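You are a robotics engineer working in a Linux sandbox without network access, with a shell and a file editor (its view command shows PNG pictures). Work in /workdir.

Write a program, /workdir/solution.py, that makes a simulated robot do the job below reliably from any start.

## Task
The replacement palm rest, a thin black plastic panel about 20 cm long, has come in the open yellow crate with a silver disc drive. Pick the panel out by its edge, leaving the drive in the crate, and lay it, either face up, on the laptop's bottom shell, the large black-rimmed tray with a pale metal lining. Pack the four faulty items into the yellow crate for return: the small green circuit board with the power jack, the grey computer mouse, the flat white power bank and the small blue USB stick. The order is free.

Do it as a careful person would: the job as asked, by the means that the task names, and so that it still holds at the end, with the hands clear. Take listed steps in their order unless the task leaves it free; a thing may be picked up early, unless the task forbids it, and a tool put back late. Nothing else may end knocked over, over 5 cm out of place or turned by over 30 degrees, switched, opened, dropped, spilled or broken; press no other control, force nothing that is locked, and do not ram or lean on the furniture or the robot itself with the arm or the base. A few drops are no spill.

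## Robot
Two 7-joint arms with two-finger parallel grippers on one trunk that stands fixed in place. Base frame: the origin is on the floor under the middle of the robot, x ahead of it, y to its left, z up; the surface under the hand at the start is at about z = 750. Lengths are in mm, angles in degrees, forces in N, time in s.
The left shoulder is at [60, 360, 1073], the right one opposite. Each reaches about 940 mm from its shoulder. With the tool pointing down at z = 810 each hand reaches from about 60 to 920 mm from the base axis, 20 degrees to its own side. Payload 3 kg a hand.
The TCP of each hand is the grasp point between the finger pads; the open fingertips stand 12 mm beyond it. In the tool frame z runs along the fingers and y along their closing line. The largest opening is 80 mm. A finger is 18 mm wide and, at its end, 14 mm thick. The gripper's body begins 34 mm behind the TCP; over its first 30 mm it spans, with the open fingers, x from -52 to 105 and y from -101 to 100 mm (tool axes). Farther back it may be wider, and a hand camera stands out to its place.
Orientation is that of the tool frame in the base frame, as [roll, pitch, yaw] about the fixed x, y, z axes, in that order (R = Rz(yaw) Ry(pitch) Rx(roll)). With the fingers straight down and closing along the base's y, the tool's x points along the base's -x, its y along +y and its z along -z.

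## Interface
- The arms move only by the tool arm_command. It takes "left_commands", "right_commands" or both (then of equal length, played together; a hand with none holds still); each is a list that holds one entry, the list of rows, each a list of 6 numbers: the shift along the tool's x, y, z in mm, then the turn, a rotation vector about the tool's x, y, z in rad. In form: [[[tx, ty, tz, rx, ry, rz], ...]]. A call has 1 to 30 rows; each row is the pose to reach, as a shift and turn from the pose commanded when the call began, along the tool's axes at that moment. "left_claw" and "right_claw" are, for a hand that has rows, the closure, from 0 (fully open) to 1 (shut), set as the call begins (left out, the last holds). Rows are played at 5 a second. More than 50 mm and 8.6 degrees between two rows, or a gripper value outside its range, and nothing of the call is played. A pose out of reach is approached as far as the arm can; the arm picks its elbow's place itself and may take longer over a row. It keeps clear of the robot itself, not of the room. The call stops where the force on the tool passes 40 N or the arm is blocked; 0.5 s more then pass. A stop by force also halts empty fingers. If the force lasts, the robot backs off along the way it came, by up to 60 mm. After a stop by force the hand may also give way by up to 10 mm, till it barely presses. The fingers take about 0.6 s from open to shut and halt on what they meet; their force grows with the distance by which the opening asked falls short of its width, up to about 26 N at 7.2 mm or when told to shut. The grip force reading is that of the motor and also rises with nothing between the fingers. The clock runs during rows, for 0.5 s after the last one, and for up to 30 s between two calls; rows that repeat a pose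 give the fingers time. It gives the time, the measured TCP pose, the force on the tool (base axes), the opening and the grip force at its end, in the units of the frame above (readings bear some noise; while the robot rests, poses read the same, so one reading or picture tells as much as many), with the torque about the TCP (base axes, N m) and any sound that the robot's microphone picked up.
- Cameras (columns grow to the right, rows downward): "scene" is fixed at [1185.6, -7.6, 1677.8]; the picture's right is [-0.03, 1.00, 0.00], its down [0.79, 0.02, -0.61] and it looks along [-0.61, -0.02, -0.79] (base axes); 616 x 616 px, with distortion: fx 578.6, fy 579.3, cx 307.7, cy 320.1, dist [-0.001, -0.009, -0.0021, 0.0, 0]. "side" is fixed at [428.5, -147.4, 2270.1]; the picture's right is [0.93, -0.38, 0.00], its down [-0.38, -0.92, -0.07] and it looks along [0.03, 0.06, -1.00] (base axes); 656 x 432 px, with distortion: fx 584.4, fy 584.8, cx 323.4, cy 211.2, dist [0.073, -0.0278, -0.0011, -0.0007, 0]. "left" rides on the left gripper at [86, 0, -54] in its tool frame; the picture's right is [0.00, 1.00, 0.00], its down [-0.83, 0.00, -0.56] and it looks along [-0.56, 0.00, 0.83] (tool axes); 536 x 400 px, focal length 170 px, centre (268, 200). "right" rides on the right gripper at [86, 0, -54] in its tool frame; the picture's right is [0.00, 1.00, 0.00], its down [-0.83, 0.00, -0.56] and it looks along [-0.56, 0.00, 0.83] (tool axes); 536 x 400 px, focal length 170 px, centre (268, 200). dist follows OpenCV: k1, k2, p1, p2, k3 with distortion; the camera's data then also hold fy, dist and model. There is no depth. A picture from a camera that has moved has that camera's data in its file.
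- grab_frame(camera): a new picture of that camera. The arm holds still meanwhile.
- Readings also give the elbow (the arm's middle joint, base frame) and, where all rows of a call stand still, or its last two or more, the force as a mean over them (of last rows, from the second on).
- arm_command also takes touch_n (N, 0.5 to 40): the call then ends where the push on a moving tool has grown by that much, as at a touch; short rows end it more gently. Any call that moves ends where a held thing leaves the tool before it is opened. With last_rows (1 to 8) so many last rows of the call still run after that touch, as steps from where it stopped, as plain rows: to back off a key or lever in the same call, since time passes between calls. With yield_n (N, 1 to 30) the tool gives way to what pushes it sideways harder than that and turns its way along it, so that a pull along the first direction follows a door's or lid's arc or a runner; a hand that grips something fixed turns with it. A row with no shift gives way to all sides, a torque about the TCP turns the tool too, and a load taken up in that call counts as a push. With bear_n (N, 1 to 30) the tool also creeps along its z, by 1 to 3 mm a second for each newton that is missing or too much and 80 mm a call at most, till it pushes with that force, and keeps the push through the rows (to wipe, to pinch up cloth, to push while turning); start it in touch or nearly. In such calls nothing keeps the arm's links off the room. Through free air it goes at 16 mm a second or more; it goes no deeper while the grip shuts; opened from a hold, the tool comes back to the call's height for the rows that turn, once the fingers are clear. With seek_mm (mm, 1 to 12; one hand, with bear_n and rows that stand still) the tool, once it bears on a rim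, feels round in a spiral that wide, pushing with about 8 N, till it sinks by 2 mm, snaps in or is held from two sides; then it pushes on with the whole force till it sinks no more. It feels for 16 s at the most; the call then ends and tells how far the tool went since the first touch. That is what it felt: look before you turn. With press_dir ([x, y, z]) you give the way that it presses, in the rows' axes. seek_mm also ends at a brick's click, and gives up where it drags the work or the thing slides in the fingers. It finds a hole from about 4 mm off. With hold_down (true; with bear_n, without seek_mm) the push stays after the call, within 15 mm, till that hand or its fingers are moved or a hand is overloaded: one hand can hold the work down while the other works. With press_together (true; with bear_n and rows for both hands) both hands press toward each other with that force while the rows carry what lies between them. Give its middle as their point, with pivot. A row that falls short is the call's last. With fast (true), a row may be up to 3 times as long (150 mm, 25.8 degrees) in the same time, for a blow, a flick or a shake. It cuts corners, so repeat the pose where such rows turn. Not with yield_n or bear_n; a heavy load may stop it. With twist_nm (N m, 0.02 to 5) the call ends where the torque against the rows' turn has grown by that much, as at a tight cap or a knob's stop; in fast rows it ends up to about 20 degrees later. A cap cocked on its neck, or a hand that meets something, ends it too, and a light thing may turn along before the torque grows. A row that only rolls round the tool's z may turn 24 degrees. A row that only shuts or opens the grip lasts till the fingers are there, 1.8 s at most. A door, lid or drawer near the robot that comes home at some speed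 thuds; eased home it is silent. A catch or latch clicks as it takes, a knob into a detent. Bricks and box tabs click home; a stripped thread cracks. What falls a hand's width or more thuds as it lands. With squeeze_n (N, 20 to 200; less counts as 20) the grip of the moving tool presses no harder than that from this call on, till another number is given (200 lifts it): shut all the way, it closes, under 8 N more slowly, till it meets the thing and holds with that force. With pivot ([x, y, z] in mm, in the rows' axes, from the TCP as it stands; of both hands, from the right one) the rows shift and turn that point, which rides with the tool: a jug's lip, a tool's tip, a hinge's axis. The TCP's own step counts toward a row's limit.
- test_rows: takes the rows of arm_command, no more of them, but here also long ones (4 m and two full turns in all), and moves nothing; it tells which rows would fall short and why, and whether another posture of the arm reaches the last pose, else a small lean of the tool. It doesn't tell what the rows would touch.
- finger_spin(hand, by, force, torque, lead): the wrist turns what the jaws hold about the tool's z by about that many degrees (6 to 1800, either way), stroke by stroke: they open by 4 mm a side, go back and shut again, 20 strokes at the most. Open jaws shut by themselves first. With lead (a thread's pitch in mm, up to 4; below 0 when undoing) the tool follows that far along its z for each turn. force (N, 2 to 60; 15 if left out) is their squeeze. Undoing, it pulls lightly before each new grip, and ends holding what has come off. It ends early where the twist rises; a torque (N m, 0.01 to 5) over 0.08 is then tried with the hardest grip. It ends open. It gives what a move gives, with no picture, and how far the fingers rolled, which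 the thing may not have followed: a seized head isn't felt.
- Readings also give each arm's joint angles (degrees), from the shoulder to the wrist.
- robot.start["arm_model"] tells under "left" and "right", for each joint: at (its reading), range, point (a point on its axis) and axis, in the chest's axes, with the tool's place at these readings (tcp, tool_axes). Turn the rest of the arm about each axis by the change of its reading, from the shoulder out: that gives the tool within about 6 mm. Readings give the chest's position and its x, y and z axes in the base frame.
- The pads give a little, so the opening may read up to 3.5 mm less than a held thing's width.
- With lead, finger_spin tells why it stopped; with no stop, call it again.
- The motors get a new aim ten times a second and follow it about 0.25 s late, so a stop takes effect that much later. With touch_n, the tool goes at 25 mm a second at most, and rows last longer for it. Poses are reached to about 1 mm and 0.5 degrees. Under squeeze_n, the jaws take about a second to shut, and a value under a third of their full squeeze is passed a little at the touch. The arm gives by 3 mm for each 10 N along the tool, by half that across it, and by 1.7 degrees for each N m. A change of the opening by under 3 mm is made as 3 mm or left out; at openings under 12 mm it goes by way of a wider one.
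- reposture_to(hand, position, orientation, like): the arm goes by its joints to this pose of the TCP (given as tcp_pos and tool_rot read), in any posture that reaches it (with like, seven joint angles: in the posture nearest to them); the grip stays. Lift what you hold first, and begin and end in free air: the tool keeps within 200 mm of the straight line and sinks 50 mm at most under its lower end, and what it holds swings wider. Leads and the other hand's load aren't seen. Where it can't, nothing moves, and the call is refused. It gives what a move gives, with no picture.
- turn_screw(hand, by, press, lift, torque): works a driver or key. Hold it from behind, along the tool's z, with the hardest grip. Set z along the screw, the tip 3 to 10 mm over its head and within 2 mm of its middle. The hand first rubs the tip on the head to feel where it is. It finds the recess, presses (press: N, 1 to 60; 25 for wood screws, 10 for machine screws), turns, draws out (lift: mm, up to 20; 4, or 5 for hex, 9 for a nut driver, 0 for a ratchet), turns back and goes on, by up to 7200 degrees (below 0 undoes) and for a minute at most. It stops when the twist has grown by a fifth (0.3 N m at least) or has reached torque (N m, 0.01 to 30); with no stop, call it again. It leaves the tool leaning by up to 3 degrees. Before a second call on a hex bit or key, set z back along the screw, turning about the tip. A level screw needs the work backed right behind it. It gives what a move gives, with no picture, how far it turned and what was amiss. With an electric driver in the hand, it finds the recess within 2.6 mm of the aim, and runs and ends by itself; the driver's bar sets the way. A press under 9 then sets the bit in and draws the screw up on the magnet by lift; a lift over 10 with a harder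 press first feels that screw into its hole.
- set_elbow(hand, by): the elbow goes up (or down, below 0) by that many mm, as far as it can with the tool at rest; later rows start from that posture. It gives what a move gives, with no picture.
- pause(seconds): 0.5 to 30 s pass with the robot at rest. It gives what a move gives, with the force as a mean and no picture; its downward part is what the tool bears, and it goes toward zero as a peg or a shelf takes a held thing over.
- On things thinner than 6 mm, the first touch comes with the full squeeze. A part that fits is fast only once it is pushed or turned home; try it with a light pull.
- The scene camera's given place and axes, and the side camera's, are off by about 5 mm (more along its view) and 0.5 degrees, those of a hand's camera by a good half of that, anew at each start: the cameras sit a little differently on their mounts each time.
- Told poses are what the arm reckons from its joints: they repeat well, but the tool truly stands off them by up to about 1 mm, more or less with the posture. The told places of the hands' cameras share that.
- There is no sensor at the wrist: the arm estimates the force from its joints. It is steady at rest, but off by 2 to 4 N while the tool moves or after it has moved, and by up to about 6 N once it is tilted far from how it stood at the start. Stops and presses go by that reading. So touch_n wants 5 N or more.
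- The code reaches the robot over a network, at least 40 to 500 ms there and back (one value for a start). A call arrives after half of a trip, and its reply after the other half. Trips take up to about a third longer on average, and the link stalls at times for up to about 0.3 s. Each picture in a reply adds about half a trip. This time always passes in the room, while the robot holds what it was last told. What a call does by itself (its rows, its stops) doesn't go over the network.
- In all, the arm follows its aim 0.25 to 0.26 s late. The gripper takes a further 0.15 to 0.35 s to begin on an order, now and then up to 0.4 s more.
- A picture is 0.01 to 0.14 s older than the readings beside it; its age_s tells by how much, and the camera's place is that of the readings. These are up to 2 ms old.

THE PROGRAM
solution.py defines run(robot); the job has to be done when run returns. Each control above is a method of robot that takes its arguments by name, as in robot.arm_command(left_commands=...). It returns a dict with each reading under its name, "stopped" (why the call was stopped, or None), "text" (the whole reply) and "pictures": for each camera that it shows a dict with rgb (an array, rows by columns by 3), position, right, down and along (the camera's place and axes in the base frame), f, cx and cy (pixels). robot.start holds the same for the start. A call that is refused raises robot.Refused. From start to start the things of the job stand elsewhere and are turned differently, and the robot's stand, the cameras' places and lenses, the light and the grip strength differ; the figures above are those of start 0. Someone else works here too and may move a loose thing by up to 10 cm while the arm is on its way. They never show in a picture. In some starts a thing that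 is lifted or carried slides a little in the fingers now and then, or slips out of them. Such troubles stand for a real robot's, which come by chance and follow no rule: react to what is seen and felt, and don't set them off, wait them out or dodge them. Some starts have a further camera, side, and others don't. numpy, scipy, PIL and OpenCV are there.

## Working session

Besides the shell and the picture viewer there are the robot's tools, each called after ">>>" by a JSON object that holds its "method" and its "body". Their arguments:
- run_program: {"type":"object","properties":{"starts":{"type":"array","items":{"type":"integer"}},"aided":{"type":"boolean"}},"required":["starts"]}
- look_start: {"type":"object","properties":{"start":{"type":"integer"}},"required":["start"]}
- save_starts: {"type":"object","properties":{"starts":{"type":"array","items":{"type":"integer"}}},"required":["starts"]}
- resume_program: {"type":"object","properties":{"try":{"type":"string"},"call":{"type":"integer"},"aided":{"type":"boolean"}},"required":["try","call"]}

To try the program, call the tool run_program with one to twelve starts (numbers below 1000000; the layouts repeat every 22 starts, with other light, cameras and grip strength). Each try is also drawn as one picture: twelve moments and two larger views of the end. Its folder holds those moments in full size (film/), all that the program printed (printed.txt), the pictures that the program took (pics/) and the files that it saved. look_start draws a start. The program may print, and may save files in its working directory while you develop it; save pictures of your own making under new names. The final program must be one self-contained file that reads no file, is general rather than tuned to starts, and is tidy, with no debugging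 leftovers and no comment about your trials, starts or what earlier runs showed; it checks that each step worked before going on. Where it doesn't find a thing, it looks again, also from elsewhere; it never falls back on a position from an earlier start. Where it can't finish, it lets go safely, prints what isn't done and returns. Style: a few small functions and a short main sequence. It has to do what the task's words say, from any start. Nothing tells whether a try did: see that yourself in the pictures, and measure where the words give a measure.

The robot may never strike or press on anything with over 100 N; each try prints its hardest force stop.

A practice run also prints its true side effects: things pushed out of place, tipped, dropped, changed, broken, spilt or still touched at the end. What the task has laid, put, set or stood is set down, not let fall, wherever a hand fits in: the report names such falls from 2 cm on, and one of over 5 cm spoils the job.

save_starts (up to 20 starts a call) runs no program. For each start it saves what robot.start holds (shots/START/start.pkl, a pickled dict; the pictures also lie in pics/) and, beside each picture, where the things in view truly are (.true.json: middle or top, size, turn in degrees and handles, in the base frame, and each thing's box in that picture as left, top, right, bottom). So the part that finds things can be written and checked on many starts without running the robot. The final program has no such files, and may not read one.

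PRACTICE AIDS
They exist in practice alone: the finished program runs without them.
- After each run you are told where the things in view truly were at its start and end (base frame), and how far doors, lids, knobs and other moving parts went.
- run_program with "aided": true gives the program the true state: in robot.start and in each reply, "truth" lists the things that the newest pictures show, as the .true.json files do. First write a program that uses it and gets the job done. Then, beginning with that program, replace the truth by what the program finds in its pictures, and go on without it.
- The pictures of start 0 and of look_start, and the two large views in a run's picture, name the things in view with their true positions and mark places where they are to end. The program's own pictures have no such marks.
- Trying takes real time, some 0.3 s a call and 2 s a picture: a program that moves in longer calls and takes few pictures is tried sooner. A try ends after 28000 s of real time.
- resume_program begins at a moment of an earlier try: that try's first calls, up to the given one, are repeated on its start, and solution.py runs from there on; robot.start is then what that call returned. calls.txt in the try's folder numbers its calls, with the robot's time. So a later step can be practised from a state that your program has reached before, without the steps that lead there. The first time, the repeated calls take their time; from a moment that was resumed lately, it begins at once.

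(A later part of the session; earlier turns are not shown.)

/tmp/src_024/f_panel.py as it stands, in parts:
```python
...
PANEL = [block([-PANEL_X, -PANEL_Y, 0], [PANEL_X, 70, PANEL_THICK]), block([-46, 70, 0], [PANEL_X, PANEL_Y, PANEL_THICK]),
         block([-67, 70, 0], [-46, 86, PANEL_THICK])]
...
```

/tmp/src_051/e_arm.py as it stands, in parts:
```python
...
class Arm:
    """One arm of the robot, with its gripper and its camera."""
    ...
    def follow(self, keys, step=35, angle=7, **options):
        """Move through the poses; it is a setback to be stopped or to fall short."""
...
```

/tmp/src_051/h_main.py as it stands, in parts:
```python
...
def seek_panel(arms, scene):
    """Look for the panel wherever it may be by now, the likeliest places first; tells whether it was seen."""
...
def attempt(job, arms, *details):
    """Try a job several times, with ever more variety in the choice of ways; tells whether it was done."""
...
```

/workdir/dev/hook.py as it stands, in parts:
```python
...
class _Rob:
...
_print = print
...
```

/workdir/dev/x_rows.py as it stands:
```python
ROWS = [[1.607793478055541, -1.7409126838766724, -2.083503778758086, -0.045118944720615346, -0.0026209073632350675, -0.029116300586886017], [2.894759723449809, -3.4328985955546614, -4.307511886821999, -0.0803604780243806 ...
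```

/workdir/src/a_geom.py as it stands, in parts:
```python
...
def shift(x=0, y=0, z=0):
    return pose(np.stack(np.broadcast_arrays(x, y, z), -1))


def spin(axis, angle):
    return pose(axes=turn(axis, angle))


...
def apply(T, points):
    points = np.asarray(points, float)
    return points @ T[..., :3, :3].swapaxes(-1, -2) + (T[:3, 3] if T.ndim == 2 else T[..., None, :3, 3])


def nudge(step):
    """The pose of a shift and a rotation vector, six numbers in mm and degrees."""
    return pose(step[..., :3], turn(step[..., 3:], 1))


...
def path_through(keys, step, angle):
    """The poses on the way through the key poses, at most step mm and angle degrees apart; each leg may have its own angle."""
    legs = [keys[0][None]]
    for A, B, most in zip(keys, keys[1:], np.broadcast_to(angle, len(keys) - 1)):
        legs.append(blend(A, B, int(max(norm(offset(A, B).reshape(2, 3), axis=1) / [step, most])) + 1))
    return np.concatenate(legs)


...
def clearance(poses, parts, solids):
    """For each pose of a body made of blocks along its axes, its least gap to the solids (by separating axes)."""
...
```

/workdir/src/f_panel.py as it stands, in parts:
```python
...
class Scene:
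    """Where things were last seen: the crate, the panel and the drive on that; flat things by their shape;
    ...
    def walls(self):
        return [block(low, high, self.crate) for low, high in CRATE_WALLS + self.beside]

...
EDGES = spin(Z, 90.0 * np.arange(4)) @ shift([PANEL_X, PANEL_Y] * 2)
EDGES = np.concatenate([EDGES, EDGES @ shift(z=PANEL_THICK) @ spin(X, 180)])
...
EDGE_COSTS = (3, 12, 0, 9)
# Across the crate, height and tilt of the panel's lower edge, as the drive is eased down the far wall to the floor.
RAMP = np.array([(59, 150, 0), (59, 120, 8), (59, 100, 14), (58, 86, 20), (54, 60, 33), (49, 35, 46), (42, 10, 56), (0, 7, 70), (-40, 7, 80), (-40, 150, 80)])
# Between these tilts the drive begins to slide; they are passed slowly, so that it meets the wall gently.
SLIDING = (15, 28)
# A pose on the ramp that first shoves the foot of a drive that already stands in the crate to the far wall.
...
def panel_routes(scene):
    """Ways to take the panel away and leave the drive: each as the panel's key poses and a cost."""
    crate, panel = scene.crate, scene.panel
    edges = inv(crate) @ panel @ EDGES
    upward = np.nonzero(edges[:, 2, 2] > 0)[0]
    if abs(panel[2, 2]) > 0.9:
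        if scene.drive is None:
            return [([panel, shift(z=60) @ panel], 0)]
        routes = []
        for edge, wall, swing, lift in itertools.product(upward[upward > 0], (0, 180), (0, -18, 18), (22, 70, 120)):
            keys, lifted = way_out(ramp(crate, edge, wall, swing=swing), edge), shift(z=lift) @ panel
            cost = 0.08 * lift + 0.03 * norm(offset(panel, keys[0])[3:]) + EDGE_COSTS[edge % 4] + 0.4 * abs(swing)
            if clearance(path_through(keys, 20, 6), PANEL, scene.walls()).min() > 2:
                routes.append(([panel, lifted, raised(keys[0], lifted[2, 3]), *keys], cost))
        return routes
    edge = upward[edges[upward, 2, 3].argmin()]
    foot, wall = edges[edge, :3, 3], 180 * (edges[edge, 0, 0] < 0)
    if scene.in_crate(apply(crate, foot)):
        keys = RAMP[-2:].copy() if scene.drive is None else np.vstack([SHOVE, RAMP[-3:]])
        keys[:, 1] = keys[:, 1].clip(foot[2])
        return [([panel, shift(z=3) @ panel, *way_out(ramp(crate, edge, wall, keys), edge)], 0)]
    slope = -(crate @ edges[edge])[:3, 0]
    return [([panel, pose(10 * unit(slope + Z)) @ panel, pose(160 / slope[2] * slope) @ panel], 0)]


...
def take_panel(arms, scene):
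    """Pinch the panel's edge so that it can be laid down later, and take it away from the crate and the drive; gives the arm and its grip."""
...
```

```bash
cd /workdir; for r in 062 063 064; do echo == $r; cat runs/${r}_start46/printed.txt; done; dev/lg 061_start46 | tail -22; cat dev/x_rows.py | cut -c1-900
```

```text
== 062
 P (array([14., -1., 98.]), 56) D (array([-24.7,  -3.9,  62. ]), 54, [757.0, 866.0]) T (array([-64.5,  -4.2,   9. ]), 0.0) C [396.0, -117.0] None
 P (array([ 22.,  -1., 100.]), 62) D (array([-22.5,  -3.9,  60. ]), 51, [757.0, 863.0]) T (array([-64.5,  -4.2,   9. ]), 0.0) C [396.0, -117.0] [2.1, 0.2, -3.6]
 P (array([ 28.,  -1., 102.]), 66) D (array([-20.2,  -4. ,  59. ]), 49, [757.0, 861.0]) T (array([-64.5,  -4.2,  10. ]), 0.0) C [396.0, -117.0] [-1.3, 0.9, -5.0]
 P (array([ 34.,   0., 104.]), 70) D (array([-18.,  -4.,  57.]), 46, [757.0, 857.0]) T (array([-65.4,  -3.7,  10. ]), 0.0) C [396.0, -117.0] [1.2, 0.9, -3.5]
 P (array([ 45.,  -1., 106.]), 75) D (array([-14.4,  -3.7,  53. ]), 41, [756.0, 849.0]) T (array([-65.4,  -3.7,  10. ]), 0.0) C [396.0, -117.0] [3.4, -0.1, -3.5]
 P (array([ 57.,  -1., 108.]), 81) D (array([-8.6, -3.4, 44. ]), 31, [756.0, 832.0]) T (array([-65.4,  -3.7,  11. ]), 0.0) C [396.0, -117.0] [0.4, 1.0, -3.8]
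 P (array([ 56.,   1., 132.]), 80) D (array([-11.3,  -4.2,  48. ]), 35, [756.0, 839.0]) T (array([-65.4,  -3.7,  11. ]), 0.0) C [396.0, -117.0] [-1.5, -0.1, -3.2]
== 063
 P (array([ 26.,  -0., 407.]), 106) D (array([-23.8,  -4.3,  61. ]), 53, [757.0, 866.0]) T (array([-64.5,  -4.2,   9. ]), 0.0) C [396.0, -117.0] None
 P (array([ 26.,  -0., 407.]), 105) D (array([-23.8,  -4.3,  61. ]), 53, [757.0, 866.0]) T (array([-64.5,  -4.2,   9. ]), 0.0) C [396.0, -117.0] None
== 064
 P (array([ 54.,  -0., 251.]), 81) D (array([-23.8,  -4.3,  61. ]), 53, [757.0, 866.0]) T (array([-64.5,  -4.2,   9. ]), 0.0) C [396.0, -117.0] None
25 P (array([ 16.,  -0., 226.]), 81) D (array([-23.8,  -4.3,  61. ]), 53, [757.0, 866.0]) T (array([-64.5,  -4.2,   9. ]), 0.0) C [396.0, -117.0] [-1.0, -1.2, -0.9]
32 P (array([ 15.,   0., 219.]), 81) D (array([-23.8,  -4.3,  61. ]), 53, [757.0, 866.0]) T (array([-64.5,  -4.2,   9. ]), 0.0) C [396.0, -117.0] [-1.5, -1.8, -1.6]
36 P (array([ 16.,  -0., 215.]), 81) D (array([ 5.7, -4.2, 10. ]), 0, [754.0, 767.0]) T (array([-59.6,  -3.4,  12. ]), 0.0) C [396.0, -117.0] [-0.6, -1.6, -1.8]
 58.5 81 #34 find_panel (([359.4, -51.5, 881.5, -0. , 0. , -0.1]), (57.5), ([360, -50, 881], 180, 0))
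 58.5 81 #34 find_shape ('drive', ([356.1, -58.5, 884. , 6.9]), 0.89, ([356, -58, 890], -173, 0), 'pic', 12)
 58.5 115 #34 best_ways (2728, 83, ((28.5), 17.7, 'left'))
 77.1 127 #35 arm l 2 [ 400.8 -9.4 1119.6] [-180. -0. 85.] w 80.0 F [-0.2, -0.1, -2.6] q [ -2 -14 46 122 11 68 -56] 
 80.9 132 #36 arm l 16 [ 410.5 73.1 1119.9] [-90. 0. 150.] w 80.0 F [2.7, -4.1, -3.6] q [-12 -1 22 135 77 104 -46] 
 83.6 135 #37 arm l 6 [ 410.2 73.3 1120.1] [-90. 0. 150.] w 31.9 F [2.5, -3.6, -3.2] q [-12 -1 22 135 77 104 -46] 
 85.6 138 #38 arm l 7 [408.7 72.8 909.3] [-90. 0. 150.] w 31.9 F [1.6, -1.7, -2.5] q [-10 29 22 132 68 88 -67] 
 89.0 142 #39 arm l 10 [390.1 39.8 878.8] [-90. -0. 150.] w 31.9 F [0.6, -0.4, -3.2] q [ -6 33 24 132 70 83 -69] 
 91.4 147 #40 arm l 6 [390.1 39.5 879.3] [-90. -0. 150.] w 8.7 F [0.7, -0.7, -1] q [ -6 33 24 132 70 83 -69] 
 91.4 147 #40 INHAND palm rest [-19. -2.4 92.5] tilt 0
 96.7 159 #41 truth moved palm rest [360, -50, 881] -> [377, -79, 880] -152.0 14
 96.7 159 #41 truth moved disc drive [356, -58, 890] -> [378, -90, 887] -145.0 14
 96.7 159 #41 arm l 23 [361.8 11.7 900.7] [-102. -7. 179.] w 8.7 F [1.3, -1.4, -7.4] q [ -5 12 34 152 110 65 -69] 
 102.0 170 #42 truth moved palm rest [377, -79, 880] -> [379, -82, 874] -152.0 24
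 102.0 170 #42 truth moved disc drive [378, -90, 887] -> [402, -118, 866] -152.0 24
 102.0 170 #42 arm l 23 [365.8 5. 908.5] [-110. -11. -180.] w 8.7 F [0.7, -0.3, -9.7] q [ -2 8 36 151 109 57 -57] 
 107.0 182 #43 truth moved palm rest [379, -82, 874] -> [390, -104, 848] -152.0 56
 107.0 182 #43 truth moved parts bin [394, -113, 812] -> [396, -117, 812] 118.0 0
 107.0 182 #43 truth moved disc drive [402, -118, 866] -> [411, -137, 811] -152.0 54
 107.0 182 #43 arm l 22 [392.4 -44.5 921.3] [-141. -24. -170.] w 8.7 F [-0.5, -0.7, -3.2] q [ 6 10 38 138 72 36 0] 
 112.0 190 #44 arm l 22 [ 389.4 -40.8 1089.5] [-170. -30. -157.] w 8.7 F [1.9, -2.9, -4.2] q [ 9 -4 31 122 36 70 50] 
 112.0 190 #44 take_panel (([30. , 90.3]), ([-0.5, -0.9]))
ROWS = [[1.607793478055541, -1.7409126838766724, -2.083503778758086, -0.045118944720615346, -0.0026209073632350675, -0.029116300586886017], [2.894759723449809, -3.4328985955546614, -4.307511886821999, -0.08036047802438069, -0.002566930755628757, -0.049524778260512416], [4.18172596884402, -5.124884507232537, -6.531519994885798, -0.11560236881082701, -0.002512209679006292, -0.06993263668327751], [5.247037303048394, -6.734281685422957, -8.373560331610065, -0.15084461740064534, -0.0024567434372246514, -0.09033987526823713], [6.312348637252718, -8.343678863613377, -10.215600668334332, -0.18608722423374702, -0.0024005310857711684, -0.1107464932218278], [7.377659971456929, -9.953076041803683, -12.057641005058485, -0.22133018986978653, -0.0023435714306410805, -0.13115248954292352], [8.811457258221886, -9.59431675661267, -14.523843906817888, -0.2590909091306238, -0.0022817123036902066, -0.1530153
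```

```bash
cd /workdir; ls -d runs/*_start78 runs/*_start167; for r in $(ls runs | grep -e '_start78$' -e '_start167$'); do echo == $r; dev/lg $r | grep -B14 -A1 -m1 take_panel | grep -v best_ways | cut -c1-150; done 2>/dev/null | head -90
```

```text
runs/028_start78
runs/034_start167
== 028_start78
 75.5 113 #38 arm l 19 [ 330.3 569.4 1241.8] [180. -0. 180.] w 80.1 F [0, -0.3, 2] q [ -2 -43 -23 128 -16 92 -20] 
 79.7 118 #39 arm r 17 [ 442.1 -84.9 1024.8] [180. -2. -65.] w 80.1 F [0.9, 0.5, -0.2] q [ 42 -10 -5 137 -4 54 -76] 
 79.7 125 #40 find_panel (([415.2, -24.1, 847. , 62.4, -0.1, 4.8]), (49.7), ([414, -26, 847], -175, 62))
 79.7 125 #40 find_shape ('drive', ([416. , -44.9, 812.7, 4.8]), 0.8, ([414, -53, 816], -175, 62), 'pic', 14)
 85.4 132 #41 arm r 3 [ 442.1 -85.6 1120.5] [180. -2. -65.] w 80.1 F [-0.2, 1.2, 0.2] q [ 42 -15 -5 128 -4 68 -77] 
 88.3 136 #42 arm r 11 [ 409.9 37.5 1119.6] [152. 0. 5.] w 80.1 F [1.8, -1.3, -0.2] q [ 51 8 5 99 -18 94 -127] 
 90.5 139 #43 arm r 6 [ 410.2 37.7 1119.2] [152. 0. 5.] w 32.2 F [1.5, -1.6, -0.4] q [ 51 8 5 99 -18 94 -127] 
 92.0 141 #44 arm r 4 [410.2 38.1 981.2] [152. 0. 5.] w 32.2 F [0.1, -0.5, -0.9] q [ 53 15 2 111 -18 77 -122] 
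 95.0 144 #45 arm r 9 [411.3 19. 926.1] [152. -0. 5.] w 32.2 F [0.4, -0.2, 0] q [ 52 17 1 117 -20 69 -121] 
 97.4 147 #46 arm r 6 [411.2 18.8 926.3] [152. -0. 5.] w 8.8 F [0.4, 0, -0.1] q [ 52 17 1 117 -20 69 -120] 
 97.4 147 #46 INHAND palm rest [-1.5 2.7 91.1] tilt 62
 102.7 156 #47 truth moved disc drive [414, -54, 816] -> [413, -47, 810] -175.0 51
 102.7 156 #47 arm r 23 [ 420.7 -6.7 1089.8] [170. 0. 5.] w 8.8 F [1.1, 1.3, -2.1] q [ 45 -4 2 120 -7 71 -135] 
 102.7 156 #47 take_panel (([ 0. , 90.3]), ([-0., -1.]))
== 034_start167
 83.4 104 #37 arm r 14 [ 415.4 -178.4 1119.5] [ 90. 0. -160.] w 80.0 F [-0.6, -1.5, -2.9] q [ 22 -8 -26 142 70 104 -47] 
 86.2 108 #38 arm r 6 [ 415.2 -178. 1119.1] [ 90. 0. -160.] w 32.5 F [-0.7, -1.2, -2.8] q [ 22 -8 -26 142 70 104 -47] 
 88.2 109 #39 arm r 6 [ 416.2 -178.4 909.3] [ 90. 0. -160.] w 32.5 F [-0.2, -0.9, -1.6] q [ 21 26 -24 137 73 106 -75] 
 91.8 113 #40 arm r 10 [ 403. -139.5 879.9] [ 90. 0. -160.] w 32.5 F [0.9, -1.1, -2.9] q [ 24 29 -21 138 78 103 -78] 
 94.2 116 #41 arm r 6 [ 402.9 -139.6 879.6] [ 90. -0. -161.] w 8.8 F [0.6, -1.1, -3.2] q [ 24 29 -21 138 79 103 -78] 
 94.2 116 #41 INHAND palm rest [10.9 2.2 98.7] tilt 0
 99.6 127 #42 truth moved palm rest [360, -50, 882] -> [399, -40, 880] -151.0 14
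 99.6 127 #42 truth moved disc drive [356, -58, 890] -> [398, -47, 891] -144.0 14
 99.6 127 #42 arm r 23 [477.8 -96.2 900. ] [ 103. -5. -132.] w 8.8 F [1, -0.3, -5] q [ 30 37 -20 108 60 107 -61] 
 105.0 139 #43 truth moved palm rest [399, -40, 880] -> [389, -25, 854] -151.0 65
 105.0 139 #43 truth moved parts bin [380, -6, 812] -> [378, 1, 812] 119.0 0
 105.0 139 #43 truth moved disc drive [398, -47, 891] -> [354, 18, 808] -151.0 53
 105.0 139 #43 arm r 23 [446.3 -39. 933.7] [ 154. -18. -143.] w 8.8 F [0.8, 0.4, -2.2] q [ 55 15 -24 121 32 70 -20] 
 110.3 151 #44 arm r 23 [ 412.8 -68.1 1105.6] [ 170. -6. -151.] w 8.8 F [0.1, 0.2, -2.7] q [ 65 -16 -27 129 4 70 9] 
 110.3 151 #44 take_panel (([ 45. , -90.3]), ([-0.3, 0.9]))
 113.9 157 #45 arm r 13 [ 665.9 31.5 1101.2] [-119. -10. -108.] w 8.8 F [-0.9, 0.7, -2.8] q [ 67 23 -29 99 -63 50 4] 
```

```bash
cd /workdir; dev/lg 061_start46 | grep find_crate | tail -1; cat > dev/x_jam4.py <<'E'

def _state(o, tag=''):
    t = {x['name']: x for x in o['truth']}
    p, d, tr, c, b = (t.get(n) for n in ('palm rest', 'disc drive', 'disc drive tray', 'parts bin', 'disc drive eject button'))
    C = shift(394, -113, 750) @ spin(Z, 118 + 180)
    _print(tag, 'P', p and (apply(inv(C), p['centre']).round(), p['tilt']), 'D', d and (apply(inv(C), d['centre']), d['tilt']), 'T', tr and tr['now'], 'C', apply(inv(C), c['centre']), c['tilt'], o.get('left_contact_force'))
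    return C, d
def run(robot):
    arm = Arm(robot, 'left'); arm.claw = 0
    path = arm.pose @ nudge(np.array(ROWS) / np.repeat([1, np.radians(1)], 3))
    robot.arm_command(left_commands=[ROWS[:10]])
    o = robot.grab_frame(camera='scene'); C, d = _state(o)
    key = lambda a, h, t: C @ shift(a, 0, h) @ spin(Y, t)
    tool = lambda *k: key(*k) @ inv(key(-40, 7, 80)) @ path[9]
    arm.state = robot.pause(seconds=0.5)
    for k in [(-22, 7, 73), (-26, 7, 71), (-30, 7, 69), (-37, 7, 75), (-44, 7, 80), (-44, 30, 80), (-44, 50, 80), (-44, 70, 80), (-44, 100, 80)]:
        arm.follow([tool(*k)], 13, 2.5); _state(arm.state, k)
E
./mk src/*.py dev/hook.py dev/x_rows.py dev/x_jam4.py
```

```text
 58.5 76 #34 find_crate (([ 394.5, -113. , 750. , 0. , 0. , 118. ]), (23.2), ([394, -112, 812], 118, 0))
```

>>> {"method": "resume_program", "body": {"try": "061_start46", "call": 43, "aided": true}}

```text
start 46: the program ran to its end; ended at 122 s after 12 calls; force stops 0; side effects: palm rest is still touched; picture: runs/066_start46/film.png
truly, at the start (base frame, mm): palm rest middle [360.0, -50.0, 881.0], turned 180.0 degrees; laptop bottom shell middle [731.0, -17.0, 775.0], turned 90.0 degrees; power bank middle [434.0, 476.0, 757.0], turned 99.0 degrees; parts bin middle [394.0, -112.0, 812.0], turned 118.0 degrees; power jack board middle [326.0, 148.0, 757.0], turned -44.0 degrees; computer mouse middle [465.0, -319.0, 769.0], turned 131.0 degrees; usb stick middle [514.0, 115.0, 754.0], turned -148.0 degrees; disc drive tray middle [352.0, -69.0, 889.0], slid to 0.0 (shut 0.0, open 95.0); disc drive middle [356.0, -58.0, 890.0], turned -173.0 degrees; tweezers leg middle [552.0, 253.0, 754.0], turned to -0.0 degrees (shut 0.0, open 6.0);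 tweezers middle [558.0, 256.0, 754.0], turned 90.0 degrees; steel parts dish middle [630.0, 300.0, 759.0], turned 86.0 degrees; small plastic cup middle [600.0, 480.0, 772.0], turned 90.0 degrees; modem card middle [778.0, 265.0, 754.0], turned 78.0 degrees; laptop speaker middle [783.0, 224.0, 756.0], turned 105.0 degrees; foam swab middle [618.0, 534.0, 753.0], turned 1.0 degrees
truly, at the end (base frame, mm): palm rest middle [369.0, -64.0, 951.0], turned -152.0 degrees; laptop bottom shell middle [731.0, -17.0, 775.0], turned 90.0 degrees; power bank middle [434.0, 476.0, 757.0], turned 99.0 degrees; parts bin middle [394.0, -111.0, 812.0], turned 118.0 degrees; power jack board middle [326.0, 148.0, 757.0], turned -44.0 degrees; computer mouse middle [465.0, -319.0, 769.0], turned 131.0 degrees; usb stick middle [514.0, 115.0, 754.0], turned -148.0 degrees; disc drive middle [397.0, -107.0, 760.0], turned -152.0 degrees; disc drive tray middle [397.0, -119.0, 759.0], slid to 0.0 (shut 0.0, open 95.0); tweezers middle [558.0, 256.0, 754.0], turned 90.0 degrees; tweezers leg middle [552.0, 253.0, 754.0], turned to -0.0 degrees (shut 0.0, open 6.0); laptop display middle [746.0, -31.0, 758.0], turned 90.0 degrees
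truly, parts that move: disc drive tray slides from 0 (shut) to 95 (open) mm: 0 at the start, 0 to 0 on the way, 0 at the end; tweezers leg turns from 0 (shut) to 6 (open) degrees: -0 at the start, -0 to -0 on the way, -0 at the end
 P (array([-53.,   1., 109.]), 81) D (array([28.3,  4.2, 61. ]), 53) T 0.0 C [ 4.5 -0.1 62. ] 0 None
(-22, 7, 73) P (array([-47.,   0., 106.]), 74) D (array([28.3,  4.2, 61. ]), 53) T 0.0 C [ 4.5 -0.1 62. ] 0 [0.6, -2.1, -3.0]
(-26, 7, 71) P (array([-53.,   1., 105.]), 71) D (array([28.3,  4.2, 61. ]), 53) T 0.0 C [ 4.5 -0.1 62. ] 0 [0.9, -1.5, -3.5]
(-30, 7, 69) P (array([-60.,   0., 105.]), 69) D (array([ 8.2,  4.7, 47. ]), 35) T 0.0 C [-2.6  1.4 62. ] 0 [0.9, -2.7, -1.3]
(-37, 7, 75) P (array([-59.,   1., 106.]), 76) D (array([ 7.3,  5.2, 46. ]), 34) T 0.0 C [-2.6  1.4 62. ] 0 [-2.3, 0.2, -3.8]
(-44, 7, 80) P (array([-55.,   0., 108.]), 80) D (array([ 8.6,  5.6, 47. ]), 35) T 0.0 C [-1.8  0.9 62. ] 0 [-0.9, 1.3, -3.0]
(-44, 30, 80) P (array([-55.,   1., 131.]), 80) D (array([ 9.5,  5.1, 49. ]), 37) T 0.0 C [-1.8  0.9 62. ] 0 [0.0, 1.4, -4.8]
(-44, 50, 80) P (array([-56.,   1., 151.]), 80) D (array([11.8,  5.1, 51. ]), 39) T 0.0 C [-1.8  0.9 62. ] 0 [1.0, 0.3, -5.4]
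(-44, 70, 80) P (array([-56.,   1., 171.]), 80) D (array([12.6,  4.6, 52. ]), 41) T 0.0 C [-1.8  0.9 62. ] 0 [0.2, -0.9, -4.4]
(-44, 100, 80) P (array([-55.,   1., 201.]), 80) D (array([-3.9,  5.5, 10. ]), 0) T 0.0 C [-1.8  0.9 62. ] 0 [1.3, -1.6, -4.9]
```

```bash
cd /workdir; python3 - <<'E'
p='src/f_panel.py'; s=open(p).read()
a="""# Across the crate, height and tilt of the panel's lower edge, as the drive is eased down the far wall to the floor.
RAMP = np.array([(59, 150, 0), (59, 120, 8), (59, 100, 14), (58, 86, 20), (54, 60, 33), (49, 35, 46), (42, 10, 56), (0, 7, 70), (-40, 7, 80), (-40, 150, 80)])
"""
b="""# Across the crate, height and tilt of the panel's lower edge, as the drive is eased down the far wall to the floor.
# Drawing back from under it, the panel nudges the near rim, so that the drive doesn't stay wedged upright in the corner.
RAMP = np.array([(59, 150, 0), (59, 120, 8), (59, 100, 14), (58, 86, 20), (54, 60, 33), (49, 35, 46), (42, 10, 56), (-30, 7, 69), (-46, 7, 80), (-46, 150, 80)])
"""
assert a in s; s=s.replace(a,b)
a="clearance(path_through(keys, 20, 6), PANEL, scene.walls()).min() > 2"
b="clearance(path_through(keys[:-3], 20, 6), PANEL, scene.walls()).min() > 2"
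assert a in s; s=s.replace(a,b)
open(p,'w').write(s)
E
cat > dev/x_take.py <<'E'

def _state(o):
    t = {x['name']: x for x in o['truth']}
    p, d, tr, c = (t.get(n) for n in ('palm rest', 'disc drive', 'disc drive tray', 'parts bin'))
    _print('P', p and (p['centre'], p['yaw'], p['tilt']), 'D', d and (d['centre'], d['yaw'], d['tilt'], d['foot_top_z'][0]), 'T', tr and (tr['handles'][0], tr['now']), 'C', c and (c['centre'][:2], c['yaw']))
def run(robot):
    robot = _Rob(robot)
    arms, scene = [Arm(robot, 'left'), Arm(robot, 'right')], Scene()
    arms[0].other, arms[1].other = arms[::-1]
    attempt(survey, arms, scene); seek_panel(arms, scene)
    arm, grip = take_panel(arms, scene)
    _print('edge', (arm.pose @ inv(grip) @ EDGES)[:4, 2, 3].argmin(), arm.name, grip[:2, 3])
E
./mk src/*.py dev/hook.py dev/x_take.py; python3 -c "import solution"; rm -f log.txt
```

```text
(no output)
```

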